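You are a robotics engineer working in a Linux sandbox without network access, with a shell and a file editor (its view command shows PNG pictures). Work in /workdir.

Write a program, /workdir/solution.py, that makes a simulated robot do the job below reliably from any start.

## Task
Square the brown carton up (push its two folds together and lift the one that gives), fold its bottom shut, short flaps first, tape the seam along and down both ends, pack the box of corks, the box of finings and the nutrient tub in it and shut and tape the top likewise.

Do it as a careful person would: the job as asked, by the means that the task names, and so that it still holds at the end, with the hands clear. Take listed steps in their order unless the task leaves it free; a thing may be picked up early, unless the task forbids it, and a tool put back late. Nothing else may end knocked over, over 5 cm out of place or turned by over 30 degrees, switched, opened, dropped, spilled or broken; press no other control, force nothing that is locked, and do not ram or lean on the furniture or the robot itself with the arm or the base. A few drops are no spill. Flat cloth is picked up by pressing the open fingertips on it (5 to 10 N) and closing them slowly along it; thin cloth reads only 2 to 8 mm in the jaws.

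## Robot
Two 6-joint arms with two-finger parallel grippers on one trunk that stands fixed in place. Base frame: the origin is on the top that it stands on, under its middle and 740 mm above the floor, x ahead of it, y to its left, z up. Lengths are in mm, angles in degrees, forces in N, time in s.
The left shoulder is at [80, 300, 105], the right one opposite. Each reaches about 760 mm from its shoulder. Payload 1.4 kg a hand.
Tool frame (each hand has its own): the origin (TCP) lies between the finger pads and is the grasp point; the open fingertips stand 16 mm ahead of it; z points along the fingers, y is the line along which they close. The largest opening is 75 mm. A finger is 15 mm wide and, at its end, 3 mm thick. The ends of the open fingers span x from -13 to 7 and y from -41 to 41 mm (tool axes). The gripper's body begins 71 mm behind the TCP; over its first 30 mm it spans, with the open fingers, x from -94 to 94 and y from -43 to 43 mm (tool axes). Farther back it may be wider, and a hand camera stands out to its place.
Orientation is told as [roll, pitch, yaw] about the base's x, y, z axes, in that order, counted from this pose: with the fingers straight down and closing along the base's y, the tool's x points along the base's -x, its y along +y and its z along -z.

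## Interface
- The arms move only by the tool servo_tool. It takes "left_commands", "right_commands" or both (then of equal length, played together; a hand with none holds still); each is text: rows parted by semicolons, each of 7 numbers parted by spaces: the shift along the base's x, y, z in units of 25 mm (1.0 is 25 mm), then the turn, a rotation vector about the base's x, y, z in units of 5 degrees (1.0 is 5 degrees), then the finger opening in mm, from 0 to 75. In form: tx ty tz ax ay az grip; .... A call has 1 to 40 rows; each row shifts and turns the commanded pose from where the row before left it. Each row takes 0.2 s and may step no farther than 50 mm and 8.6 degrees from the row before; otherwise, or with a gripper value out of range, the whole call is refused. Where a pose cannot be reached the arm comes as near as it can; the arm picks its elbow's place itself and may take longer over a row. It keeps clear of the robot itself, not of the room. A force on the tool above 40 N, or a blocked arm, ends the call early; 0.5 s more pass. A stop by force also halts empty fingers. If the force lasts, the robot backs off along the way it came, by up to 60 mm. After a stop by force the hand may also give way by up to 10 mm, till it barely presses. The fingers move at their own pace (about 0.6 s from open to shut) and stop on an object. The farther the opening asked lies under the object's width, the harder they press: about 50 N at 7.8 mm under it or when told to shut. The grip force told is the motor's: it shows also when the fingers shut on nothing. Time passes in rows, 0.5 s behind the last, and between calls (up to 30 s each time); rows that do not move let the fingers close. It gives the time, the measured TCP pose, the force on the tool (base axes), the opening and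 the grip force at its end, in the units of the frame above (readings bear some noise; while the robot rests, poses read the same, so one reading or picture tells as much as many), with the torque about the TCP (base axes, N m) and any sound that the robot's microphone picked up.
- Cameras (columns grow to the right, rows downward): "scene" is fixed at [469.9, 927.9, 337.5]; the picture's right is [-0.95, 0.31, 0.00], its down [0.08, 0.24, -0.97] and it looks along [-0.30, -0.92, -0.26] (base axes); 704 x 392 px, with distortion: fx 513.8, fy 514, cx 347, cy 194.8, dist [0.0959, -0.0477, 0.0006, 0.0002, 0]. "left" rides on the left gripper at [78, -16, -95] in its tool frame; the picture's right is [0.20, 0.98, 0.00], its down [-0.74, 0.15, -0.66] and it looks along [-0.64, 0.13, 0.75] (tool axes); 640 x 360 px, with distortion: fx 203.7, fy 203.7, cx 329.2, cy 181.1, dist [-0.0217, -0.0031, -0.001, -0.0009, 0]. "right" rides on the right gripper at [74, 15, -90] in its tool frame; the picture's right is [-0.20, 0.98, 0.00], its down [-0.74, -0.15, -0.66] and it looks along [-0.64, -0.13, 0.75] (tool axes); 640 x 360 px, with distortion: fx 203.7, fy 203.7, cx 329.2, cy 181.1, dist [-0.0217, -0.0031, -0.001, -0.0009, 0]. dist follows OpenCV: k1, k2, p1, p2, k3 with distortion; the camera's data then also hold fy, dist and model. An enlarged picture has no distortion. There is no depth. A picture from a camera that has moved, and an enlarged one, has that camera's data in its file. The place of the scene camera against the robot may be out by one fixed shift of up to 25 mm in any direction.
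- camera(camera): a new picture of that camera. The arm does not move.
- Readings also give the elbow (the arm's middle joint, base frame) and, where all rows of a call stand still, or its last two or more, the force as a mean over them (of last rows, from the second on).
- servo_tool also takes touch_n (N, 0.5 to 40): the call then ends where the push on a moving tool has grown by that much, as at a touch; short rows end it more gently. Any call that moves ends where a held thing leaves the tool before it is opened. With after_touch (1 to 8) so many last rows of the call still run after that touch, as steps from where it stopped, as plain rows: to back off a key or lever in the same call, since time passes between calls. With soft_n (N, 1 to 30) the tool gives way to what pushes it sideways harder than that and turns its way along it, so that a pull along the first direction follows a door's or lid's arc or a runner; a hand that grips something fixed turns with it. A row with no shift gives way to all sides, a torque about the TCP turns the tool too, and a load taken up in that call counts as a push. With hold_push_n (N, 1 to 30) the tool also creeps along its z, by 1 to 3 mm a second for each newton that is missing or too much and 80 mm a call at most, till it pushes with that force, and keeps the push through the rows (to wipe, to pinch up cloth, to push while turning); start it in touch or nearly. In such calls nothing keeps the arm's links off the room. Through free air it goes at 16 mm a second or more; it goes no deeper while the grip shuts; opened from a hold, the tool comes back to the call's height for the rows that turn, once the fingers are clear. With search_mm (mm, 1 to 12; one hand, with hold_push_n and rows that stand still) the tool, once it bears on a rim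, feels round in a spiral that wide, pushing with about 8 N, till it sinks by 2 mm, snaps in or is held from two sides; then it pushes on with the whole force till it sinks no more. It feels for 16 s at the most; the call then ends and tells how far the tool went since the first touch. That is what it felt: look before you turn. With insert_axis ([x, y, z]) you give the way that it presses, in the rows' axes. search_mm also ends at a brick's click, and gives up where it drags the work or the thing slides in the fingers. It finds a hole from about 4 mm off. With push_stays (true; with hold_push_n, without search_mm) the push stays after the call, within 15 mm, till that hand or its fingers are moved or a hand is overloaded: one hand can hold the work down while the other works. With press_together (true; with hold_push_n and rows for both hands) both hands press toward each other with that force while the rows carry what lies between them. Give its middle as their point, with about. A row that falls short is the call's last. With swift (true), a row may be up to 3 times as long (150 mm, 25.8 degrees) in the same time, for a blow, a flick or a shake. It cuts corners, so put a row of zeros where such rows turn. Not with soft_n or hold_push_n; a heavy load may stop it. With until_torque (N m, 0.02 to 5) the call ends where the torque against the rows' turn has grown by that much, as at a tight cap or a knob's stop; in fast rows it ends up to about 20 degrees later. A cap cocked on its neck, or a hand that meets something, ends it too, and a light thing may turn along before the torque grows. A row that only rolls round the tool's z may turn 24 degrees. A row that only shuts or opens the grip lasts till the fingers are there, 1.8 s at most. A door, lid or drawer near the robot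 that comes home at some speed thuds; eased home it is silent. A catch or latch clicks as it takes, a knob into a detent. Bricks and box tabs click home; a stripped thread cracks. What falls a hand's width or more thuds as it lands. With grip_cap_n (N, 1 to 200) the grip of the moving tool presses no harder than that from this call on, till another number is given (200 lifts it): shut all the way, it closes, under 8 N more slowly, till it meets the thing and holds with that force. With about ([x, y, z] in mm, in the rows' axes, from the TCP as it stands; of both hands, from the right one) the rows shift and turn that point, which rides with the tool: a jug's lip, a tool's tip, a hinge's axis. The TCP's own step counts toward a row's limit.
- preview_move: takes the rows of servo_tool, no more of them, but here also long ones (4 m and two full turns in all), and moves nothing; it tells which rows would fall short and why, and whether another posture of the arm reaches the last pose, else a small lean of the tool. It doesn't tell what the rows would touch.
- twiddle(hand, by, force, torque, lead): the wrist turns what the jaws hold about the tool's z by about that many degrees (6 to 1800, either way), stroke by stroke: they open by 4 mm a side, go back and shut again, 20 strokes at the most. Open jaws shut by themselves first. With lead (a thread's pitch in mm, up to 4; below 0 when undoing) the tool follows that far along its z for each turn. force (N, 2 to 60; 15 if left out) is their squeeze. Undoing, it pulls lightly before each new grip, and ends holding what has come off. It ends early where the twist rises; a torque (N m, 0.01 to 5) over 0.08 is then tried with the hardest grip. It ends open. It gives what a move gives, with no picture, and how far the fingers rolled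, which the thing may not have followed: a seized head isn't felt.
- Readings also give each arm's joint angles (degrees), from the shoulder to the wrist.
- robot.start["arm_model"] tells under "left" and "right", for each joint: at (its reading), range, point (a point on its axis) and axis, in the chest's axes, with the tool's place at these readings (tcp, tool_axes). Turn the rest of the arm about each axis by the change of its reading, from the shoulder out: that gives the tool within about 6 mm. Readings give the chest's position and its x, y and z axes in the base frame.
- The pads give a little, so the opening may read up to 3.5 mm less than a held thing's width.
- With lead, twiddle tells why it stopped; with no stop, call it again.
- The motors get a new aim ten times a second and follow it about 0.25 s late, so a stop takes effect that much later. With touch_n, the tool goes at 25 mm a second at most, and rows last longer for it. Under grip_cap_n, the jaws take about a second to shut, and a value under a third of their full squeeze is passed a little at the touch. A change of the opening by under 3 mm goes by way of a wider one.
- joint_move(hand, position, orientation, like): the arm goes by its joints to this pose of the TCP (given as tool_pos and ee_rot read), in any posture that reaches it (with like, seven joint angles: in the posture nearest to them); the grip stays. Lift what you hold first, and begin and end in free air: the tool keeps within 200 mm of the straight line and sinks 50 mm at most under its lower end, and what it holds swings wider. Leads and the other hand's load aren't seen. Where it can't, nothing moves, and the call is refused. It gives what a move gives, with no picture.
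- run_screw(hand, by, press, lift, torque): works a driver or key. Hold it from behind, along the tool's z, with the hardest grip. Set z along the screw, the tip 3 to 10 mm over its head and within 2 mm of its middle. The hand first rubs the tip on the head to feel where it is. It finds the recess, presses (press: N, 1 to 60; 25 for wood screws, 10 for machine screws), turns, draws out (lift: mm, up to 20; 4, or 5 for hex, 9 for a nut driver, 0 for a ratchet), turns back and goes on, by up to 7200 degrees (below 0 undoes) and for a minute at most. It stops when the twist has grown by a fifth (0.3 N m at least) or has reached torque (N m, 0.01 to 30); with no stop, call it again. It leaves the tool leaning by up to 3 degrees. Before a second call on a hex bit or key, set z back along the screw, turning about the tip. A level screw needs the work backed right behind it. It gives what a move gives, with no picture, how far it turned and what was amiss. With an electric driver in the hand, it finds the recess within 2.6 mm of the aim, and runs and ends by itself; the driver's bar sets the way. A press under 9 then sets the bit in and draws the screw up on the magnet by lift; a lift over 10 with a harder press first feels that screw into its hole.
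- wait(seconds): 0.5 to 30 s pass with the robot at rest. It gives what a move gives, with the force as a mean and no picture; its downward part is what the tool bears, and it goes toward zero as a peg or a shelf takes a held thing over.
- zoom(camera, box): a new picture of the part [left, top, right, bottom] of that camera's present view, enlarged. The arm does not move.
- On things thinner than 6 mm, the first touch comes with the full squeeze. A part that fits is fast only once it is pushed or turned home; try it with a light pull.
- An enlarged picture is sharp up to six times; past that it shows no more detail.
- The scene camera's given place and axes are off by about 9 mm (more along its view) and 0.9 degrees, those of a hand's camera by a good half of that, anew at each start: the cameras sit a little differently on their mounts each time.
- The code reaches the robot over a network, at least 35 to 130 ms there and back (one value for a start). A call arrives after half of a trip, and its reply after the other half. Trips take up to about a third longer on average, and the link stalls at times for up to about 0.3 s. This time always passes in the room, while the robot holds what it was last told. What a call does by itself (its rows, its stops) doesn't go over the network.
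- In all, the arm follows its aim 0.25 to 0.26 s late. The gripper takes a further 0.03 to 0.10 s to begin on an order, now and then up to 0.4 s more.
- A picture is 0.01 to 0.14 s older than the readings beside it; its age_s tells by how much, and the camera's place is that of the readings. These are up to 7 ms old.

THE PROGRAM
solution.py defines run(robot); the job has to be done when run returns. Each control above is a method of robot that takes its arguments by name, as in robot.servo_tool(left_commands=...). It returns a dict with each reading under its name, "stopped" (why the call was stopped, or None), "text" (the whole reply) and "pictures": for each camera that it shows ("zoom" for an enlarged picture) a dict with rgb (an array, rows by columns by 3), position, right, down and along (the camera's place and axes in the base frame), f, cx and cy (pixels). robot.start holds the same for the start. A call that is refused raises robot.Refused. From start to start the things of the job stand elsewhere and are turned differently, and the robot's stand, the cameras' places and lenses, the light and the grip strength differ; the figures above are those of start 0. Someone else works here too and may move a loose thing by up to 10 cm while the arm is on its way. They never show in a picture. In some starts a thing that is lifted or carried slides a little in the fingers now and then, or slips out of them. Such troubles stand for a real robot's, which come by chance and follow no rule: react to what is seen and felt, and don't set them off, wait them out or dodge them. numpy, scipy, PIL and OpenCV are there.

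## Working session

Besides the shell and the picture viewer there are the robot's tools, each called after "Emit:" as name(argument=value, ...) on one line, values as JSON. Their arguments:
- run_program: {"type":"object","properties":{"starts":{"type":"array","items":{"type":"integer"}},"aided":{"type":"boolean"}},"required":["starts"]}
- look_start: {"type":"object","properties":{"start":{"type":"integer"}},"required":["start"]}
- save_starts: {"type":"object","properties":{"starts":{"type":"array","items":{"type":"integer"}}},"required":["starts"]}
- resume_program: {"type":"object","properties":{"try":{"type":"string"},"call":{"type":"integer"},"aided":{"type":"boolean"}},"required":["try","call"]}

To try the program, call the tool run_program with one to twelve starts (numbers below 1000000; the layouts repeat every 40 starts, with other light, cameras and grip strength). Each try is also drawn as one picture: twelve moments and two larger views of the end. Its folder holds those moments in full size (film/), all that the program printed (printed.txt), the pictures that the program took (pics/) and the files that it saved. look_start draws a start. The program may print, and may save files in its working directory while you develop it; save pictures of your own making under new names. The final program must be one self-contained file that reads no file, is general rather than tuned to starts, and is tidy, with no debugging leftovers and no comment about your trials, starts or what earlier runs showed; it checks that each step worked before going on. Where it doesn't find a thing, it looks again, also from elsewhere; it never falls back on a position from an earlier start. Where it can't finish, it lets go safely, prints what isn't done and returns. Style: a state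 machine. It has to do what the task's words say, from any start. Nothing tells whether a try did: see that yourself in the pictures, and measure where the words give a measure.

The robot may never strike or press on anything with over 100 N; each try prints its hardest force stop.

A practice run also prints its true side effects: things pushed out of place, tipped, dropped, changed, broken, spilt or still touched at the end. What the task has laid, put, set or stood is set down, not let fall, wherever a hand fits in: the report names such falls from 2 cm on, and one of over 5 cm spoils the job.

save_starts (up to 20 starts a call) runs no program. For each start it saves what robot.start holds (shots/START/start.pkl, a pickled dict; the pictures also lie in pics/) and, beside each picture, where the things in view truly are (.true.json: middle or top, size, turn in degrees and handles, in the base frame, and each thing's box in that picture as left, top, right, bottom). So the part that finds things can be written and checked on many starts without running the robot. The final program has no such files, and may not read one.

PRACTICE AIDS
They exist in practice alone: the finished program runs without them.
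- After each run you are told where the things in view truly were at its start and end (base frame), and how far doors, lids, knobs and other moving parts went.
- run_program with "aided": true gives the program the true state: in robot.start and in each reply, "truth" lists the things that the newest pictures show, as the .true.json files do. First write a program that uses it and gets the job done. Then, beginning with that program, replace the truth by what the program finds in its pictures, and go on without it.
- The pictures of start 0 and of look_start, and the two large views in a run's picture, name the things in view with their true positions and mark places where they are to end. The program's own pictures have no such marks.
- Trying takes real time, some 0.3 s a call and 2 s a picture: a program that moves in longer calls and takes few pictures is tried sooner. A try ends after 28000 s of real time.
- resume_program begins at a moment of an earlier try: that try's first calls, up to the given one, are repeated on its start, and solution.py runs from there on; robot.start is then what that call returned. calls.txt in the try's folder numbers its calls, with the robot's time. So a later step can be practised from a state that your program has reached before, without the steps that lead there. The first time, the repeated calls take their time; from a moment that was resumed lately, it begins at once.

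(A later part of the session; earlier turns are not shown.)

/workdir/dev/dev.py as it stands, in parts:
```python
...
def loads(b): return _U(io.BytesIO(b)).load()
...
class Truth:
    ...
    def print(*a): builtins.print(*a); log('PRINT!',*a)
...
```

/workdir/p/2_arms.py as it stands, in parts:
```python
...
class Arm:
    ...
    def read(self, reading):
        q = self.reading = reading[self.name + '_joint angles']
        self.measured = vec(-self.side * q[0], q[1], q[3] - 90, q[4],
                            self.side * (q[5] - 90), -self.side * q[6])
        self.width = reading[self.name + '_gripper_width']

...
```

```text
truly, at the start (base frame, mm): brown carton middle [336.0, 109.0, 14.0], turned 87.0 degrees; box of corks middle [439.0, -79.0, 37.0], turned 73.0 degrees; brown carton inside top [380.0, 107.0, 91.0], turned 87.0 degrees; box of finings middle [230.0, -95.0, 40.0], turned -54.0 degrees; nutrient tub middle [267.0, -194.0, 44.0], turned -168.0 degrees; brown carton back bottom flap middle [431.0, 254.0, 23.0], turned to 0.0 degrees (shut 90.0, open 0.0); brown carton back wall middle [343.0, 258.0, 23.0], turned to 178.0 degrees (shut 90.0, open 0.0); packing board middle [339.0, 203.0, 6.0], turned 88.0 degrees; brown carton back top flap middle [254.0, 263.0, 23.0], turned to 0.0 degrees (shut 90.0, open 0.0); brown carton front bottom flap middle [424.0, 105.0, 14.0], turned to 0.0 degrees (shut 90.0, open 0.0); red tape gun middle [346.0, 516.0, 41.0], turned -177.0 degrees; brown carton left bottom flap middle [419.0, 70.0, 20.0], turned to 0.0 degrees (shut 90.0, open 0.0); brown carton left wall middle [334.0, 74.0, 20.0], turned to 2.0 degrees (shut 90.0, open 0.0); brown carton front top flap middle [247.0, 113.0, 14.0],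 turned to 0.0 degrees (shut 90.0, open 0.0); brown carton left top flap middle [249.0, 78.0, 20.0], turned to 0.0 degrees (shut 90.0, open 0.0)
truly, at the end (base frame, mm): brown carton middle [295.0, 121.0, 64.0], turned 14.0 degrees; packing board middle [339.0, 203.0, 6.0], turned 88.0 degrees; brown carton front top flap middle [304.0, 84.0, 115.0], turned to 90.2 degrees (shut 90.0, open 0.0); red tape gun middle [337.0, 514.0, 41.0], turned -176.0 degrees; brown carton right top flap middle [388.0, 63.0, 111.0], turned to 90.0 degrees (shut 90.0, open 0.0); brown carton left top flap middle [244.0, 31.0, 111.0], turned to 89.9 degrees (shut 90.0, open 0.0); brown carton right wall middle [425.0, 73.0, 64.0], turned to 87.4 degrees (shut 90.0, open 0.0); brown carton back top flap middle [328.0, 10.0, 115.0], turned to 89.9 degrees (shut 90.0, open 0.0); brown carton back wall middle [337.0, -27.0, 64.0], turned to 92.6 degrees (shut 90.0, open 0.0); brown carton left wall middle [207.0, 20.0, 64.0], turned to 87.4 degrees (shut 90.0, open 0.0)
truly, parts that move: brown carton back bottom flap turns from 90 (shut) to 0 (open) degrees: 0 at the start, -1.2 to 90.3 on the way, 90 at the end; brown carton back wall turns from 90 (shut) to 0 (open) degrees: 178 at the start, 45 to 178 on the way, 92.6 at the end; brown carton back top flap turns from 90 (shut) to 0 (open) degrees: 0 at the start, -1.3 to 90.3 on the way, 89.9 at the end; brown carton front bottom flap turns from 90 (shut) to 0 (open) degrees: 0 at the start, 0 to 90.3 on the way, 90 at the end; brown carton left bottom flap turns from 90 (shut) to 0 (open) degrees: 0 at the start, 0 to 147.8 on the way, 89.7 at the end; brown carton left wall turns from 90 (shut) to 0 (open) degrees: 2 at the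 start, 2 to 135 on the way, 87.4 at the end; brown carton front top flap turns from 90 (shut) to 0 (open) degrees: 0 at the start, -0.4 to 90.4 on the way, 90.2 at the end; brown carton left top flap turns from 90 (shut) to 0 (open) degrees: 0 at the start, -1.3 to 118.1 on the way, 89.9 at the end
return_gun: a move ended early (stopped in row 1 (left hand): the force on the tool passed its limit at 40 N (the readings are from after the stop); the commanded pose is now the measured one)
pack: a move ended early (stopped in row 9 (right hand): the held thing left the tool; the commanded pose is now the measured one)
The job is done.

start 5024: the program ran to its end; ended at 1292 s after 664 calls; force stops 0; side effects: none; picture: runs/073_start5024/film.png
truly, at the start (base frame, mm): brown carton middle [356.0, 102.0, 14.0], turned 96.0 degrees; box of corks middle [162.0, -140.0, 37.0], turned -103.0 degrees; brown carton inside top [400.0, 107.0, 91.0], turned 96.0 degrees; box of finings middle [446.0, -161.0, 40.0], turned 107.0 degrees; nutrient tub middle [372.0, -136.0, 44.0], turned 10.0 degrees; brown carton right bottom flap middle [422.0, 295.0, 16.0], turned to -0.0 degrees (shut 90.0, open 0.0); brown carton back bottom flap middle [429.0, 260.0, 23.0], turned to 0.0 degrees (shut 90.0, open 0.0); brown carton back wall middle [341.0, 252.0, 23.0], turned to 178.0 degrees (shut 90.0, open 0.0); brown carton right wall middle [337.0, 287.0, 16.0], turned to 2.0 degrees (shut 90.0, open 0.0); packing board middle [311.0, 189.0, 6.0], turned 89.0 degrees; brown carton right top flap middle [253.0, 278.0, 16.0], turned to -0.0 degrees (shut 90.0, open 0.0); brown carton back top flap middle [253.0, 243.0, 23.0], turned to 0.0 degrees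 (shut 90.0, open 0.0); brown carton front bottom flap middle [444.0, 111.0, 14.0], turned to 0.0 degrees (shut 90.0, open 0.0); red tape gun middle [313.0, 502.0, 41.0], turned -176.0 degrees; brown carton left bottom flap middle [444.0, 76.0, 20.0], turned to 0.0 degrees (shut 90.0, open 0.0); brown carton left wall middle [359.0, 68.0, 20.0], turned to 2.0 degrees (shut 90.0, open 0.0)
truly, at the end (base frame, mm): brown carton middle [298.0, 124.0, 64.0], turned 11.0 degrees; brown carton inside top [313.0, 49.0, 20.0], turned 11.0 degrees; packing board middle [311.0, 189.0, 6.0], turned 89.0 degrees; red tape gun middle [310.0, 510.0, 41.0], turned -173.0 degrees; brown carton front top flap middle [306.0, 87.0, 115.0], turned to 90.2 degrees (shut 90.0, open 0.0); brown carton right top flap middle [388.0, 63.0, 111.0], turned to 90.0 degrees (shut 90.0, open 0.0); brown carton front bottom flap middle [306.0, 87.0, 14.0], turned to 90.0 degrees (shut 90.0, open 0.0); brown carton right wall middle [425.0, 71.0, 64.0], turned to 87.9 degrees (shut 90.0, open 0.0); brown carton back top flap middle [326.0, 12.0, 115.0], turned to 90.3 degrees (shut 90.0, open 0.0); brown carton back wall middle [334.0, -26.0, 64.0], turned to 92.1 degrees (shut 90.0, open 0.0); brown carton left wall middle [206.0, 27.0, 64.0], turned to 87.9 degrees (shut 90.0, open 0.0)
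truly, parts that move: brown carton right bottom flap turns from 90 (shut) to 0 (open) degrees: -0 at the start, -0 to 148.3 on the way, 89.7 at the end; brown carton back bottom flap turns from 90 (shut) to 0 (open) degrees: 0 at the start, -1.3 to 90.4 on the way, 90 at the end; brown carton back wall turns from 90 (shut) to 0 (open) degrees: 178 at the start, 45 to 178 on the way, 92.1 at the end; brown carton right wall turns from 90 (shut) to 0 (open) degrees: 2 at the start, 2 to 135 on the way, 87.9 at the end; brown carton right top flap turns from 90 (shut) to 0 (open) degrees: -0 at the start, -0 to 148 on the way, 90 at the end; brown carton back top flap turns from 90 (shut) to 0 (open) degrees: 0 at the start, -0.7 to 90.3 on the way, 90.3 at the end; brown carton front bottom flap turns from 90 (shut) to 0 (open) degrees: 0 at the start, -0.1 to 90.4 on the way, 90 at the end; brown carton left bottom flap turns from 90 (shut) to 0 (open) degrees: 0 at the start, 0 to 148.2 on the way, 89.7 at the end
The job is done.

start 5025: the program ran to its end; ended at 1420 s after 751 calls; force stops 0; side effects: none; picture: runs/073_start5025/film.png
truly, at the start (base frame, mm): brown carton middle [326.0, 65.0, 14.0], turned 102.0 degrees; box of corks middle [167.0, -142.0, 36.0], turned 149.0 degrees; brown carton inside top [370.0, 74.0, 91.0], turned 102.0 degrees; box of finings middle [318.0, -142.0, 40.0], turned 77.0 degrees; nutrient tub middle [399.0, -149.0, 44.0], turned 153.0 degrees; brown carton back bottom flap middle [383.0, 230.0, 23.0], turned to 0.0 degrees (shut 90.0, open 0.0); brown carton back wall middle [296.0, 212.0, 23.0], turned to 178.0 degrees (shut 90.0, open 0.0); packing board middle [333.0, 170.0, 6.0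], turned 91.0 degrees; red tape gun middle [322.0, 483.0, 41.0], turned -174.0 degrees; brown carton back top flap middle [209.0, 194.0, 23.0], turned to 0.0 degrees (shut 90.0, open 0.0); brown carton front bottom flap middle [413.0, 83.0, 14.0], turned to 0.0 degrees (shut 90.0, open 0.0); brown carton left bottom flap middle [416.0, 48.0, 20.0], turned to 0.0 degrees (shut 90.0, open 0.0); brown carton left wall middle [333.0, 31.0, 20.0], turned to 2.0 degrees (shut 90.0, open 0.0); brown carton front top flap middle [239.0, 48.0, 14.0], turned to 0.0 degrees (shut 90.0, open 0.0); brown carton left top flap middle [250.0, 14.0, 20.0], turned to 0.0 degrees (shut 90.0, open 0.0)
truly, at the end (base frame, mm): brown carton middle [300.0, 128.0, 64.0], turned 10.0 degrees; red tape gun middle [322.0, 485.0, 41.0], turned -173.0 degrees; brown carton front top flap middle [307.0, 90.0, 115.0], turned to 90.2 degrees (shut 90.0, open 0.0); packing board middle [333.0, 170.0, 6.0], turned 91.0 degrees; brown carton right top flap middle [389.0, 64.0, 111.0], turned to 89.9 degrees (shut 90.0, open 0.0); brown carton left top flap middle [243.0, 41.0, 111.0], turned to 89.9 degrees (shut 90.0, open 0.0); brown carton right wall middle [426.0, 72.0, 64.0], turned to 87.6 degrees (shut 90.0, open 0.0); brown carton back top flap middle [326.0, 15.0, 115.0], turned to 90.2 degrees (shut 90.0, open 0.0); brown carton back wall middle [332.0, -22.0, 64.0], turned to 92.4 degrees (shut 90.0, open 0.0); brown carton left wall middle [206.0, 33.0, 64.0], turned to 87.6 degrees (shut 90.0, open 0.0)
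truly, parts that move: brown carton back bottom flap turns from 90 (shut) to 0 (open) degrees: 0 at the start, -1.6 to 90.3 on the way, 90 at the end; brown carton back wall turns from 90 (shut) to 0 (open) degrees: 178 at the start, 45 to 178 on the way, 92.4 at the end; brown carton back top flap turns from 90 (shut) to 0 (open) degrees: 0 at the start, -0.4 to 90.3 on the way, 90.2 at the end; brown carton front bottom flap turns from 90 (shut) to 0 (open) degrees: 0 at the start, -1.5 to 90.4 on the way, 90 at the end; brown carton left bottom flap turns from 90 (shut) to 0 (open) degrees: 0 at the start, 0 to 148.6 on the way, 89.7 at the end; brown carton left wall turns from 90 (shut) to 0 (open) degrees: 2 at the start, 2 to 135 on the way, 87.6 at the end; brown carton front top flap turns from 90 (shut) to 0 (open) degrees: 0 at the start, -0.1 to 90.4 on the way, 90.2 at the end; brown carton left top flap turns from 90 (shut) to 0 (open) degrees: 0 at the start, -1.5 to 116.2 on the way, 89.9 at the end
pack: the nutrient tub does not seem to be where it was
take_gun: the tape gun has slid toward the fingertips
The job is done.

start 5000: the program ran to its end; ended at 1251 s after 619 calls; force stops 0; side effects: none; picture: runs/073_start5000/film.png
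truly, at the start (base frame, mm): brown carton middle [325.0, 113.0, 14.0], turned 107.0 degrees; box of corks middle [290.0, -106.0, 37.0], turned -18.0 degrees; brown carton inside top [367.0, 126.0, 91.0], turned 107.0 degrees; box of finings middle [509.0, -98.0, 18.0], turned 102.0 degrees; nutrient tub middle [186.0, -96.0, 44.0], turned 87.0 degrees; brown carton back bottom flap middle [367.0, 282.0, 23.0], turned to 0.0 degrees (shut 90.0, open 0.0); brown carton back wall middle [282.0, 257.0, 23.0], turned to 178.0 degrees (shut 90.0, open 0.0); packing board middle [306.0, 205.0, 6.0], turned 88.0 degrees; brown carton front bottom flap middle [410.0, 139.0, 14.0], turned to 0.0 degrees (shut 90.0, open 0.0); brown carton left bottom flap middle [416.0, 104.0, 20.0], turned to 0.0 degrees (shut 90.0, open 0.0); brown carton back top flap middle [197.0, 232.0, 23.0], turned to 0.0 degrees (shut 90.0, open 0.0); brown carton left wall middle [335.0, 80.0, 20.0], turned to 2.0 degrees (shut 90.0, open 0.0); red tape gun middle [314.0, 518.0, 41.0], turned -177.0 degrees; brown carton front top flap middle [239.0, 88.0, 14.0], turned to 0.0 degrees (shut 90.0, open 0.0); brown carton left top flap middle [253.0, 55.0, 20.0], turned to 0.0 degrees (shut 90.0, open 0.0)
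truly, at the end (base frame, mm): brown carton middle [296.0, 127.0, 64.0], turned 14.0 degrees; packing board middle [305.0, 205.0, 6.0], turned 88.0 degrees; brown carton front top flap middle [306.0, 90.0, 115.0], turned to 90.2 degrees (shut 90.0, open 0.0); red tape gun middle [311.0, 520.0, 41.0], turned -177.0 degrees; brown carton right top flap middle [389.0, 70.0, 111.0], turned to 90.5 degrees (shut 90.0, open 0.0); brown carton left top flap middle [246.0, 36.0, 111.0], turned to 90.0 degrees (shut 90.0, open 0.0); brown carton right wall middle [426.0, 80.0, 64.0], turned to 87.9 degrees (shut 90.0, open 0.0); brown carton back top flap middle [330.0, 16.0, 115.0], turned to 90.3 degrees (shut 90.0, open 0.0); brown carton back wall middle [339.0, -21.0, 64.0], turned to 92.1 degrees (shut 90.0, open 0.0); brown carton left wall middle [209.0, 25.0, 64.0], turned to 87.9 degrees (shut 90.0, open 0.0)
truly, parts that move: brown carton back bottom flap turns from 90 (shut) to 0 (open) degrees: 0 at the start, -1.1 to 90.3 on the way, 90 at the end; brown carton back wall turns from 90 (shut) to 0 (open) degrees: 178 at the start, 45 to 178 on the way, 92.1 at the end; brown carton front bottom flap turns from 90 (shut) to 0 (open) degrees: 0 at the start, -0.2 to 90.4 on the way, 90 at the end; brown carton left bottom flap turns from 90 (shut) to 0 (open) degrees: 0 at the start, 0 to 148 on the way, 89.7 at the end; brown carton back top flap turns from 90 (shut) to 0 (open) degrees: 0 at the start, -0.3 to 90.3 on the way, 90.3 at the end; brown carton left wall turns from 90 (shut) to 0 (open) degrees: 2 at the start, 2 to 135 on the way, 87.9 at the end; brown carton front top flap turns from 90 (shut) to 0 (open) degrees: 0 at the start, -0.5 to 90.4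 on the way, 90.2 at the end; brown carton left top flap turns from 90 (shut) to 0 (open) degrees: 0 at the start, -1.4 to 115 on the way, 90 at the end
The job is done.

start 5007: the program ran to its end; ended at 1957 s after 1101 calls; force stops 1, the hardest at 40 N; side effects: none; picture: runs/073_start5007/film.png
truly, at the start (base frame, mm): brown carton middle [361.0, 81.0, 14.0], turned 163.0 degrees; box of corks middle [289.0, -248.0, 37.0], turned 57.0 degrees; brown carton inside top [375.0, 123.0, 91.0], turned 163.0 degrees; box of finings middle [119.0, -147.0, 34.0], turned 145.0 degrees; nutrient tub middle [290.0, -102.0, 44.0], turned 178.0 degrees; brown carton front bottom flap middle [388.0, 165.0, 14.0], turned to 0.0 degrees (shut 90.0, open 0.0); brown carton left bottom flap middle [420.0, 151.0, 20.0], turned to 0.0 degrees (shut 90.0, open 0.0); red tape gun middle [342.0, 453.0, 41.0], turned -178.0 degrees; brown carton back bottom flap middle [245.0, 211.0, 23.0], turned to 0.0 degrees (shut 90.0, open 0.0); packing board middle [331.0, 140.0, 6.0], turned 87.0 degrees; brown carton left wall middle [395.0, 70.0, 20.0], turned to 2.0 degrees (shut 90.0, open 0.0); brown carton back wall middle [218.0, 126.0, 23.0], turned to 178.0 degrees (shut 90.0, open 0.0); brown carton left top flap middle [369.0, -11.0, 20.0], turned to 0.0 degrees (shut 90.0, open 0.0); brown carton front top flap middle [335.0, -4.0, 14.0], turned to 0.0 degrees (shut 90.0, open 0.0); brown carton back top flap middle [192.0, 41.0, 23.0], turned to 0.0 degrees (shut 90.0, open 0.0); brown carton right top flap middle [159.0, 55.0, 16.0], turned to -0.0 degrees (shut 90.0, open 0.0)
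truly, at the end (base frame, mm): brown carton middle [308.0, 119.0, 64.0], turned 8.0 degrees; box of corks middle [310.0, 82.0, 44.0], turned 8.0 degrees; brown carton inside top [319.0, 43.0, 20.0], turned 8.0 degrees; box of finings middle [433.0, -336.0, 18.0], turned 1.0 degrees; nutrient tub middle [249.0, 18.0, 51.0], turned -158.0 degrees; brown carton right top flap middle [433.0, 60.0, 149.0], turned to 0.0 degrees (shut 90.0, open 0.0); brown carton back top flap middle [336.0, -32.0, 153.0], turned to 0.4 degrees (shut 90.0, open 0.0); brown carton front top flap middle [308.0, 119.0, 153.0], turned to -0.1 degrees (shut 90.0, open 0.0); brown carton left top flap middle [212.0, 27.0, 149.0], turned to 0.2 degrees (shut 90.0, open 0.0); brown carton right wall middle [433.0, 60.0, 64.0], turned to 87.6 degrees (shut 90.0, open 0.0); brown carton back wall middle [336.0, -32.0, 64.0], turned to 92.4 degrees (shut 90.0, open 0.0); red tape gun middle [339.0, 456.0, 41.0], turned -178.0 degrees; brown carton right bottom flap middle [395.0, 53.0, 18.0], turned to 89.8 degrees (shut 90.0, open 0.0); brown carton left wall middle [212.0, 27.0, 64.0], turned to 87.6 degrees (shut 90.0, open 0.0); brown carton back bottom flap middle [331.0, 6.0, 14.0], turned to 90.1 degrees (shut 90.0, open 0.0); brown carton front bottom flap middle [314.0, 81.0, 14.0], turned to 90.1 degrees (shut 90.0, open 0.0)
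truly, parts that move: brown carton front bottom flap turns from 90 (shut) to 0 (open) degrees: 0 at the start, 0 to 90.4 on the way, 90.1 at the end; brown carton left bottom flap turns from 90 (shut) to 0 (open) degrees: 0 at the start, 0 to 148.3 on the way, 89.8 at the end; brown carton back bottom flap turns from 90 (shut) to 0 (open) degrees: 0 at the start, -1.2 to 90.3 on the way, 90.1 at the end; brown carton left wall turns from 90 (shut) to 0 (open) degrees: 2 at the start, 2 to 135 on the way, 87.6 at the end; brown carton back wall turns from 90 (shut) to 0 (open) degrees: 178 at the start, 45 to 178 on the way, 92.4 at the end; brown carton left top flap turns from 90 (shut) to 0 (open) degrees: 0 at the start, 0 to 0.5 on the way, 0.2 at the end; brown carton front top flap turns from 90 (shut) to 0 (open) degrees: 0 at the start, -0.5 to 5.2 on the way, -0.1 at the end; brown carton back top flap turns from 90 (shut) to 0 (open) degrees: 0 at the start, 0 to 2 on the way, 0.4 at the end
make_room: the box of finings does not seem to be where it was
tape_far_end: the roller of the tape gun does not follow the carton
The bottom lacks tape at 3 spots.
take_gun: a move ended early (stopped in row 16 (left hand): the held thing left the tool; the commanded pose is now the measured one)
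tape_seam: the roller of the tape gun does not follow the carton
The bottom lacks tape at 3 spots.
tape_seam: the roller of the tape gun does not follow the carton
recover: a move ended early (stopped in row 1 (left hand): the force on the tool passed its limit at 40 N (the readings are from after the stop); the commanded pose is now the measured one)
STOPPED at pack

start 5035: the program ran to its end; ended at 1534 s after 1105 calls; force stops 0; side effects: none; picture: runs/073_start5035/film.png
truly, at the start (base frame, mm): box of corks middle [225.0, -147.0, 37.0], turned 73.0 degrees; brown carton inside top [337.0, 164.0, 91.0], turned 57.0 degrees; box of finings middle [372.0, -139.0, 40.0], turned 95.0 degrees; nutrient tub middle [98.0, 11.0, 24.0], turned -92.0 degrees; brown carton back wall middle [382.0, 314.0, 23.0], turned to 178.0 degrees (shut 90.0, open 0.0); brown carton back bottom flap middle [456.0, 265.0, 23.0], turned to 0.0 degrees (shut 90.0, open 0.0); packing board middle [338.0, 243.0, 6.0], turned 88.0 degrees; brown carton back top flap middle [308.0, 362.0, 23.0], turned to 0.0 degrees (shut 90.0, open 0.0); brown carton front bottom flap middle [374.0, 140.0, 14.0], turned to 0.0 degrees (shut 90.0, open 0.0); brown carton left wall middle [280.0, 159.0, 20.0], turned to 2.0 degrees (shut 90.0, open 0.0); brown carton front top flap middle [225.0, 237.0, 14.0], turned to 0.0 degrees (shut 90.0, open 0.0); brown carton left bottom flap middle [352.0, 112.0, 20.0], turned to 0.0 degrees (shut 90.0, open 0.0); brown carton left top flap middle [209.0, 206.0, 20.0], turned to 0.0 degrees (shut 90.0, open 0.0); red tape gun middle [345.0, 556.0, 41.0], turned -177.0 degrees
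truly, at the end (base frame, mm): brown carton middle [300.0, 188.0, 14.0], turned 57.0 degrees; box of corks middle [265.0, -323.0, 25.0], turned 0.0 degrees; brown carton inside top [337.0, 164.0, 91.0], turned 57.0 degrees; box of finings middle [374.0, -322.0, 28.0], turned 0.0 degrees; nutrient tub middle [302.0, -147.0, 37.0], turned -88.0 degrees; red tape gun middle [345.0, 556.0, 41.0], turned -177.0 degrees; brown carton back top flap middle [308.0, 363.0, 23.0], turned to 0.0 degrees (shut 90.0, open 0.0); brown carton left bottom flap middle [351.0, 112.0, 20.0], turned to 0.0 degrees (shut 90.0, open 0.0); brown carton back wall middle [382.0, 314.0, 23.0], turned to 178.0 degrees (shut 90.0, open 0.0); brown carton front bottom flap middle [374.0, 140.0, 14.0], turned to 0.0 degrees (shut 90.0, open 0.0); brown carton left wall middle [280.0, 159.0, 20.0], turned to 2.0 degrees (shut 90.0, open 0.0); packing board middle [338.0, 243.0, 6.0], turned 88.0 degrees; brown carton front top flap middle [225.0, 237.0, 14.0], turned to 0.0 degrees (shut 90.0, open 0.0); brown carton back bottom flap middle [456.0, 265.0, 23.0], turned to 0.0 degrees (shut 90.0, open 0.0); brown carton left top flap middle [209.0, 206.0, 20.0], turned to 0.0 degrees (shut 90.0, open 0.0)
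truly, parts that move: brown carton back wall turns from 90 (shut) to 0 (open) degrees: 178 at the start, 178 to 178 on the way, 178 at the end; brown carton back bottom flap turns from 90 (shut) to 0 (open) degrees: 0 at the start, 0 to 0 on the way, 0 at the end; brown carton back top flap turns from 90 (shut) to 0 (open) degrees: 0 at the start, 0 to 0 on the way, 0 at the end; brown carton front bottom flap turns from 90 (shut) to 0 (open) degrees: 0 at the start, 0 to 0 on the way, 0 at the end; brown carton left wall turns from 90 (shut) to 0 (open) degrees: 2 at the start, 2 to 2 on the way, 2 at the end; brown carton front top flap turns from 90 (shut) to 0 (open) degrees: 0 at the start, 0 to 0 on the way, 0 at the end; brown carton left bottom flap turns from 90 (shut) to 0 (open) degrees: 0 at the start, 0 to 0 on the way, 0 at the end; brown carton left top flap turns from 90 (shut) to 0 (open) degrees: 0 at the start, 0 to 0 on the way, 0 at the end
STOPPED at make_room
```

```bash
cd /workdir; cat lg.py; grep -h "^==" runs/073_start5018/log.txt | head -8; for r in runs/07[23]_start*; do echo -n "$r "; python3 - $r <<'EOF'
import sys,re
exec(open('lib.py').read())
d=loads(open(sys.argv[1]+'/data.pkl','rb').read())
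for k,s in d['states'].items():
    s=loads(s) if isinstance(s,bytes) else s
    last=s
print(type(last), list(last)[:3] if isinstance(last,dict) else len(last))
EOF
break; done; sed -n 1,200p dev/dev.py | grep -n "states" 
```

```text
#!/usr/bin/env python3
"""lg.py RUN [FROM TO [regex]] : log lines of calls; without range the states and prints"""
import sys,re,glob
for f in sorted(glob.glob('/workdir/runs/%s/log.txt'%sys.argv[1].replace(':','*start'))):
    n=0; o=[]
    for l in open(f):
        w=l.split(); m=re.match(r'(== | +)(\d+) ',l); n=int(m[2]) if m else n
        if len(sys.argv)<3:
            if w and w[0]=='==' and w[2] not in('check_carton','make_room','fold_longs','seek_all'): o.append(w[2]+':'+w[1])
            elif 'PRINT!' in l or 'CRASH' in l: o.append('[%s]'%l[7:].strip().split(': ',1)[-1][:50])
        elif int(sys.argv[2])<=n<=int(sys.argv[3]) and re.search(sys.argv[4] if len(sys.argv)>4 else '',l):
            print(re.sub(r' (bb|fb|lb|rb|lw|rw)=(90|8[5-9])|:\d{3,4}| real.*| f\([-\d ]+\)(?= [|R])','',' '.join(w))[:190])
    if o: print(f.split('/')[-2],' '.join(o))
== 0 survey t=0 real 0 87MB
== 99 make_room t=141 real 235 323MB
== 112 make_room t=181 real 287 323MB
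== 128 make_room t=210 real 331 323MB
== 141 make_room t=234 real 364 323MB
== 156 make_room t=257 real 395 323MB
== 169 make_room t=276 real 421 323MB
== 182 make_room t=296 real 449 323MB
runs/072_start4001 <class 'tuple'> 5
6:class D: entered=[]; key=ZERO; n=0; T={}; t=0; views=[]; states={}; track=[]; scene=None; state=''; job=None; looks=[]
68:  if not D.job.survey_views: D.states[D.n]=dumps((D.job,D.state,{k:v for k,v in D.T.items() if k in ITEMS or k in ('red tape gun','packing board')},D.scene,{'key':D.key,**{k:v for k,v in D.r.items() if k not in ('pictures','truth','key','text','arm_model')}}))
100:    open('data.pkl','wb').write(dumps(dict(views=V,states=D.states,track=D.track,arms=D.job.body.arms,looks=D.looks)))
```

```bash
cd /workdir; grep -n "^==" runs/073_start5007/log.txt | cut -c1-150 | sed -n 14,70p
```

```text
149:== 250 check_carton t=432 real 662 337MB
155:== 261 square_up t=452 real 693 337MB
171:== 281 check_carton t=500 real 757 337MB
177:== 291 stand_up t=523 real 789 337MB
187:== 303 check_carton t=551 real 825 337MB
193:== 314 fold_bottom_shorts t=581 real 867 337MB
199:== 323 check_carton t=613 real 911 337MB
205:== 335 slide_carton t=645 real 950 337MB
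214:== 346 check_carton t=670 real 984 337MB
220:== 356 fold_longs t=694 real 1016 337MB
221:== 356 fold_bottom_longs t=694 real 1016 337MB
228:== 365 hold_shut t=720 real 1051 337MB
231:== 368 check_shut t=726 real 1065 337MB
235:== 374 take_gun t=739 real 1090 337MB
245:== 386 tape_near_end t=765 real 1143 337MB
263:== 405 tape_seam t=789 real 1205 337MB
296:== 436 tape_far_end t=832 real 1312 337MB
315:== 454 recover t=854 real 1365 337MB
336:== 475 seek_all t=890 real 1448 339MB
358:== 523 make_room t=964 real 1552 339MB
359:== 524 check_carton t=964 real 1554 339MB
365:== 535 check_tape t=984 real 1584 339MB
378:== 554 hold_again t=1023 real 1638 349MB
383:== 561 check_shut t=1038 real 1657 349MB
387:== 567 take_gun t=1048 real 1675 349MB
400:== 583 seek_gun t=1073 real 1726 357MB
407:== 596 check_shut t=1094 real 1763 357MB
411:== 602 take_gun t=1104 real 1781 357MB
421:== 614 tape_near_end t=1130 real 1830 361MB
438:== 632 tape_seam t=1153 real 1879 361MB
461:== 650 recover t=1176 real 1928 361MB
481:== 670 seek_all t=1213 real 1995 361MB
512:== 745 make_room t=1340 real 2184 361MB
513:== 745 shift_gun t=1340 real 2184 361MB
535:== 774 make_room t=1378 real 2243 361MB
536:== 775 check_carton t=1378 real 2245 361MB
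542:== 786 check_tape t=1399 real 2277 364MB
555:== 807 hold_again t=1452 real 2351 375MB
560:== 814 check_shut t=1466 real 2370 375MB
564:== 820 take_gun t=1476 real 2388 375MB
574:== 832 tape_near_end t=1500 real 2437 376MB
592:== 851 tape_seam t=1524 real 2492 376MB
645:== 899 recover t=1578 real 2627 376MB
666:== 921 recover t=1613 real 2690 380MB
672:== 927 seek_all t=1623 real 2699 380MB
694:== 973 make_room t=1704 real 2799 380MB
695:== 973 shift_gun t=1704 real 2799 380MB
714:== 999 make_room t=1741 real 2853 380MB
715:== 1000 check_carton t=1741 real 2854 380MB
721:== 1012 check_tape t=1769 real 2893 380MB
733:== 1032 turn_over t=1817 real 2953 390MB
742:== 1043 check_carton t=1848 real 2997 390MB
748:== 1055 pack t=1871 real 3028 390MB
764:== 1078 pack t=1917 real 3085 402MB
780:== 1101 pack t=1957 real 3146 402MB
```

```bash
cd /workdir; ./lg.py 073:5007 422 458; ls runs/073_start5007/z0[4-9]*
```

```text
422 tape_seam L(319 59 204) e(-24 -8 3) r(0 0 -1) w21.8 F(0 0 -8) | C(311 55 138) y13 rip NEAR!4
423 tape_seam L(342 64 204) e(-25 -8 3) r(0 0 -1) w21.8 F(0 0 -8) | C(311 55 138) y13 rip
424 tape_seam L(363 71 205) e(-27 -7 4) r(0 0 -1) w21.8 F(0 0 -8) | C(311 55 138) y13 rip
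425 tape_seam L(382 76 205) e(-32 -7 4) r(0 2 -1) w21.8 F(0 0 -8) | C(311 55 138) y13 rip
426 tape_seam L(382 76 205) e(-32 -5 4) r(0 2 -1) w21.8 F(0 0 -8) | C(311 55 138) y13
427 tape_seam L(381 75 205) e(-33 -5 4) r(0 3 -1) w21.8 F(0 0 -8) | C(311 55 138) y13
428 tape_seam L(381 74 205) e(-33 -5 4) r(0 2 -1) w21.8 F(0 0 -8) | C(311 55 138) y13
# fit_held_gun 184 28 -9 s0.83 0s
431 tape_seam L(387 76 205) e(-36 -5 4) r(0 3 -1) w21.8 F(0 0 -7) | C(312 55 138) y12
432 tape_seam L(389 76 205) e(-38 -6 4) r(0 4 -1) w21.8 F(0 0 -7) | C(312 55 138) y12
433 tape_seam L(394 77 205) e(-37 -6 4) r(0 3 -1) w21.8 F(0 0 -7) | C(312 55 138) y12 rip
434 tape_seam L(399 77 204) e(-36 -6 3) r(0 3 -1) w21.8 F(0 0 -7) | C(312 55 138) y12
435 tape_seam L(404 79 205) e(-34 -6 4) r(0 3 -1) w21.8 F(0 0 -7) | C(312 55 138) y12
436 tape_seam L(392 77 206) e(-22 -2 2) r(0 -1 -1) w21.8 | C(312 55 138) y12
== 436 tape_far_end t=832
437 tape_far_end R(349 4 187) e(-6 0 -6) r(-1 3 0) w60.1 F(0 0 -20) | C(312 55 138) y12
438 tape_far_end L(406 79 206) e(-24 -4 3) r(0 0 -1) w21.8 | C(312 55 138) y12
439 tape_far_end L(410 81 207) e(-26 -5 6) r(0 1 -1) w21.8 | C(312 55 138) y12
440 tape_far_end L(415 82 207) e(-29 -5 8) r(0 1 -1) w21.8 | C(312 55 138) y12
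441 tape_far_end L(418 83 206) e(-31 -6 10) r(0 2 -1) w21.8 | C(312 55 138) y12
442 tape_far_end L(421 84 205) e(-37 -7 21) r(-1 4 -1) w21.8 | C(312 55 138) y12 rip
443 tape_far_end L(419 84 205) e(-38 -7 28) r(-1 3 -1) w21.8 | C(312 55 138) y12
444 tape_far_end L(418 84 205) e(-40 -7 32) r(-1 4 -1) w21.8 | C(312 55 138) y12
445 tape_far_end L(418 84 205) e(-40 -6 32) r(-1 4 -1) w21.8 | C(312 55 138) y12
446 tape_far_end L(411 80 205) e(-45 -9 45) r(-2 6 0) w21.8 | C(312 55 138) y12
447 tape_far_end L(412 81 205) e(-44 -9 45) r(-2 6 0) w21.8 | C(312 55 138) y12
448 tape_far_end L(412 81 205) e(-44 -9 45) r(-2 6 0) w21.8 | C(312 55 138) y12
449 tape_far_end L(412 82 205) e(-44 -9 45) r(-2 6 0) w21.8 | C(312 55 138) y12
450 tape_far_end L(400 80 205) e(-50 -9 45) r(-2 8 -1) w21.8 F(-3 -1 0) | C(312 55 138) y12 rip
451 tape_far_end L(399 80 205) e(-52 -8 45) r(-2 8 -2) w21.8 F(-3 -1 0) | C(312 55 138) y12
452 tape_far_end L(397 78 205) e(-53 -9 45) r(-2 8 -2) w21.8 F(-3 -1 0) | C(312 55 138) y12
453 tape_far_end L(397 77 205) e(-54 -9 45) r(-2 8 -2) w21.8 F(-3 -1 0) | C(312 55 138) y13
PRINT! tape_far_end: the roller of the tape gun does not follow the carton
== 454 recover t=854
456 free_hand L(371 74 207) e(-26 -4 2) r(0 1 -1) w21.8 | C(311 55 138) y13
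457 free_hand L(373 74 237) e(-23 -4 -3) r(0 0 -1) w21.8 | C(311 55 138) y13
458 free_hand L(374 74 272) e(-23 -4 -3) r(0 -1 -1) w21.8 | C(311 55 138) y13
runs/073_start5007/z0454.jpg
runs/073_start5007/z0524.jpg
runs/073_start5007/z0535.jpg
runs/073_start5007/z0561.jpg
runs/073_start5007/z0583.jpg
runs/073_start5007/z0596.jpg
runs/073_start5007/z0650.jpg
runs/073_start5007/z0775.jpg
runs/073_start5007/z0786.jpg
runs/073_start5007/z0814.jpg
runs/073_start5007/z0899.jpg
runs/073_start5007/z0921.jpg
```

```bash
cd /workdir; sed -n 6,110p dev/dev.py | cut -c1-260
```

```text
class D: entered=[]; key=ZERO; n=0; T={}; t=0; views=[]; states={}; track=[]; scene=None; state=''; job=None; looks=[]
def log(*a):
    with open('log.txt','a') as f: f.write(' '.join(map(str,a))+'\n')
I=lambda v: ' '.join('%d'%round(x) for x in v)
_CL=('Job','Body','Arm','Frame','Sight','View','Roller'); _NT=('Box','Goal','Grasp','Flaps','Match','Shape','Carton')
class _P(pickle.Pickler):
    def persistent_id(s,o):
        if isinstance(o,type) and o.__name__ in _CL+_NT: return o.__name__
        if D.job and o is D.job.body.robot: return 'robot'
class _U(pickle.Unpickler):
    def persistent_load(s,k): return None if k=='robot' else globals().get(k,D)
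def dumps(o): f=io.BytesIO(); _P(f).dump(o); return f.getvalue()
def loads(b): return _U(io.BytesIO(b)).load()
def truths(r): return {t['name'].replace('brown carton ',''):t for t in r.get('truth') or []}
def key(r): return vec(*(r['left_tool_pos'] if 'left_tool_pos' in r else list(r['pictures'].values())[0]['position']))
_call=Body.call
def call(s,control,**k):
    D.n+=1
    try: r=_call(s,control,**k)
    except Trouble as t: log('   >> REFUSED',str(t)[:200]); raise
    D.key=key(r); D.last=truths(r); D.T.update(D.last); D.t=r.get('time',D.t); D.r=r if 'left_tool_pos' in r else D.r
    for l in r['text'].split('\n'):
        if not l.startswith(('time','left_','right_','chest','taken','stops so far','left joints allow','right joints allow','heard')) and 'times; it has' not in l and l.strip(): log('   >>',l[:250])
    return r
Body.call=call
def angles(T):
    o=[]
    for n,t in sorted(T.items()):
        if n=='back wall' or n=='right wall' and 'left wall' in T: continue
        if 'now' in t and abs(t['now'])>1.5: o.append(''.join(w[0] for w in n.split()[:2])+'=%d'%t['now'])
    try:
        p,R,a,c=truth_pose(T); o.append('C(%s) y%d'%(I(c if abs(R[2,0])>.5 else p),wrap(bearing(R[:,1]),180) if abs(R[2,0])>.5 else bearing(R[:,0])))
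    except Exception: pass
    return ' '.join(o)
_play=Body.play
def play(s,paths,hold=0,**k):
    f=sys._getframe(1)
    while f.f_code.co_name in ('go','go_both','go_one','move','face','to','ease','approach_carton','pinch_flap'): f=f.f_back
    tag='%s:%d'%(f.f_code.co_name,f.f_lineno)
    n=max(map(len,paths.values()))
    (X,r1),(Z,r2)=[a.balls(np.array([paths[a][min(i,len(paths[a])-1)][0] for i in range(n)]) if a in paths else a.q) for a in s.arms]
    d=(norm(X[:,:,None]-Z[:,None],axis=-1)-r1[:,None]-r2).min(); w=' NEAR!%d'%d if d<5 else ''
    for a,path in paths.items():
        Q=np.array([x[0] for x in path]); M=np.minimum(Q-JOINT_MIN,JOINT_MAX-Q)
        if M.min()<2: w+=' IK!%s j%d %d'%(a.name[0],M.min(0).argmin()+1,M.min())
        B,r=a.balls(Q); z=(B[...,2]-r)[:,r>15].min()
        if z<4 and not a.held: w+=' LOW!%s%d'%(a.name[0],z)
        for name,box in list(s.obstacles.items())+list(enumerate(FURNITURE))[2:]:
            g=(box.distance(B)-r).min()
            if name not in('carton','destination') and g<3 and f.f_code.co_name not in ('pick','reach_for','fetch_gun','settle','set_aside','lay_gun'): w+=' HIT!%s %s %d'%(a.name[0],name,g)
        g=(Box(a.shoulder+a.errors[BASE_SHIFT]+(5,0,-45),vec(110,90,170),np.eye(3)).distance(B)-r)[:,11:].min()
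        if g<25: w+=' OWN!%s %d'%(a.name[0],g)
    try: _play(s,paths,hold,**k)
    finally:
        o=[]
        for a in s.arms:
            if a in paths:
                p,R=a.pose(); x=p+R@a.contact
                o.append('%s(%s) e(%s) r(%s) w%.1f'%(a.name[0].upper(),I(x),I(x-a.p-a.R@a.contact),I(turn_of(R@a.R.T)),a.width)+(' F(%s) f(%s)'%(I(a.force),I(D.r[a.name+'_wrist_force'])) if norm(a.force) else ''))
            if a in paths: D.track.append((tag,a.name,a.q,a.measured,a.drift,a.force,a.mass,a.inverse(*a.aim),a.weight_torque(a.q),paths[a][-1][0]-paths[a][max(-2,-len(paths[a]))][0],hold))
        log(' ',D.n,tag,*o,'|',angles(D.last),' '.join(l[7:] for l in D.r.get('text','').split('\n') if l.startswith('heard')),w); keep()
def keep():
  if not D.job.survey_views: D.states[D.n]=dumps((D.job,D.state,{k:v for k,v in D.T.items() if k in ITEMS or k in ('red tape gun','packing board')},D.scene,{'key':D.key,**{k:v for k,v in D.r.items() if k not in ('pictures','truth','key','text','arm_model')}}))
Body.play=play
_vinit=View.__init__
def vinit(v,*a):
    _vinit(v,*a); v.truth=D.last; v.n=D.n; v.state=D.state
    w=View.__new__(View); w.__dict__={k:x for k,x in v.__dict__.items() if k!='clear'}; w.rgb=cv2.imencode('.png',v.rgb)[1]; D.views.append(w); v.twin=w
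View.__init__=vinit
def _spy(name,fmt):
    f=globals()[name]
    def g(*a,**k):
        t=time.time(); r=f(*a,**k); log('    #',name,fmt(r,*a,**k),'s%.2f'%D.score,'%ds'%(time.time()-t)); return r
    globals()[name]=g
_sure=sure
def sure(m,l,n): D.score=m.score; return _sure(m,l,n)
D.score=0
def _fc(r,views,**k):
    for v in views: v.twin.found=r.frame
    return '(%s) y%.1f o%d f(%s)'%(I(r.frame.origin),r.frame.yaw,r.opening,I(r.flaps))
if 'STOP' in globals():
    _spy('find_carton',_fc); _spy('find_flat',_fc); _spy('find_gun',lambda r,*a:'(%s) y%.1f'%(I(r.origin),r.yaw))
    _spy('find_item',lambda r,v,name,*a,**k:'%s (%s) y%d t%d'%(name,I(r.centre),bearing(r.R[:,0]),np.degrees(np.arccos(min(1,abs(r.R[2,2]))))))
    _spy('refit_item',lambda r,v,n,b:'%.2f d(%s)'%(r.score,I(r.pose.centre-b.centre))); _spy('fit_held_gun',lambda r,*a:I(r[0]+r[1]@GUN_ROLLER)); _spy('bare_spots',lambda r,*a:r); _spy('carton_stays',lambda r,*a:r)
def shot(job):
    c=D.scene
    if not SHOTS or c is None or job.carton is None: return
    d=job.body.obstacles['destination'].centre-c['position']; z=d@c['along']; u=c['cx']+c['f']*d@c['right']/z; v=c['cy']+c['f']*d@c['down']/z; w=min(350,c['f']*350/z); h=w*392/704
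    u=np.clip(u,w,704-w); v=np.clip(v,h,392-h)
    r=job.body.call('zoom',camera='scene',box=[int(u-w),int(v-h),int(u+w),int(v+h)])
    if 'zoom' in r['pictures']:
        im=np.ascontiguousarray(np.array(r['pictures']['zoom']['rgb'],np.uint8)[...,::-1]); cv2.putText(im,'%d %s'%(D.n,D.state),(5,25),0,.9,(0,255,255),2); cv2.imwrite('z%04d.jpg'%D.n,im)
def flush():
    V=D.views
    open('data.pkl','wb').write(dumps(dict(views=V,states=D.states,track=D.track,arms=D.job.body.arms,looks=D.looks)))
_enter=Job.enter
def enter(s,state):
    D.state=state.__name__
    if D.state.startswith('check') or D.state in ('recover','seek_gun','return_gun','fold_top_longs'): shot(s)
    keep(); D.entered.append(D.state); log('==',D.n,D.state,'t=%d'%D.t,'real %d'%(time.time()-D.t0),'%dMB'%(resource.getrusage(0).ru_maxrss/1e3))
    if D.state==STOP or len(D.entered)>MAXSTATES or s.troubles>MAXTROUBLES or D.n>1100: raise KeyboardInterrupt
    return _enter(s,state)
Job.enter=enter
def truth_pose(T):
    a=T['left wall']['now'] if 'left wall' in T else T['right wall']['now'] if 'right wall' in T else 180-T['back wall']['now']
```

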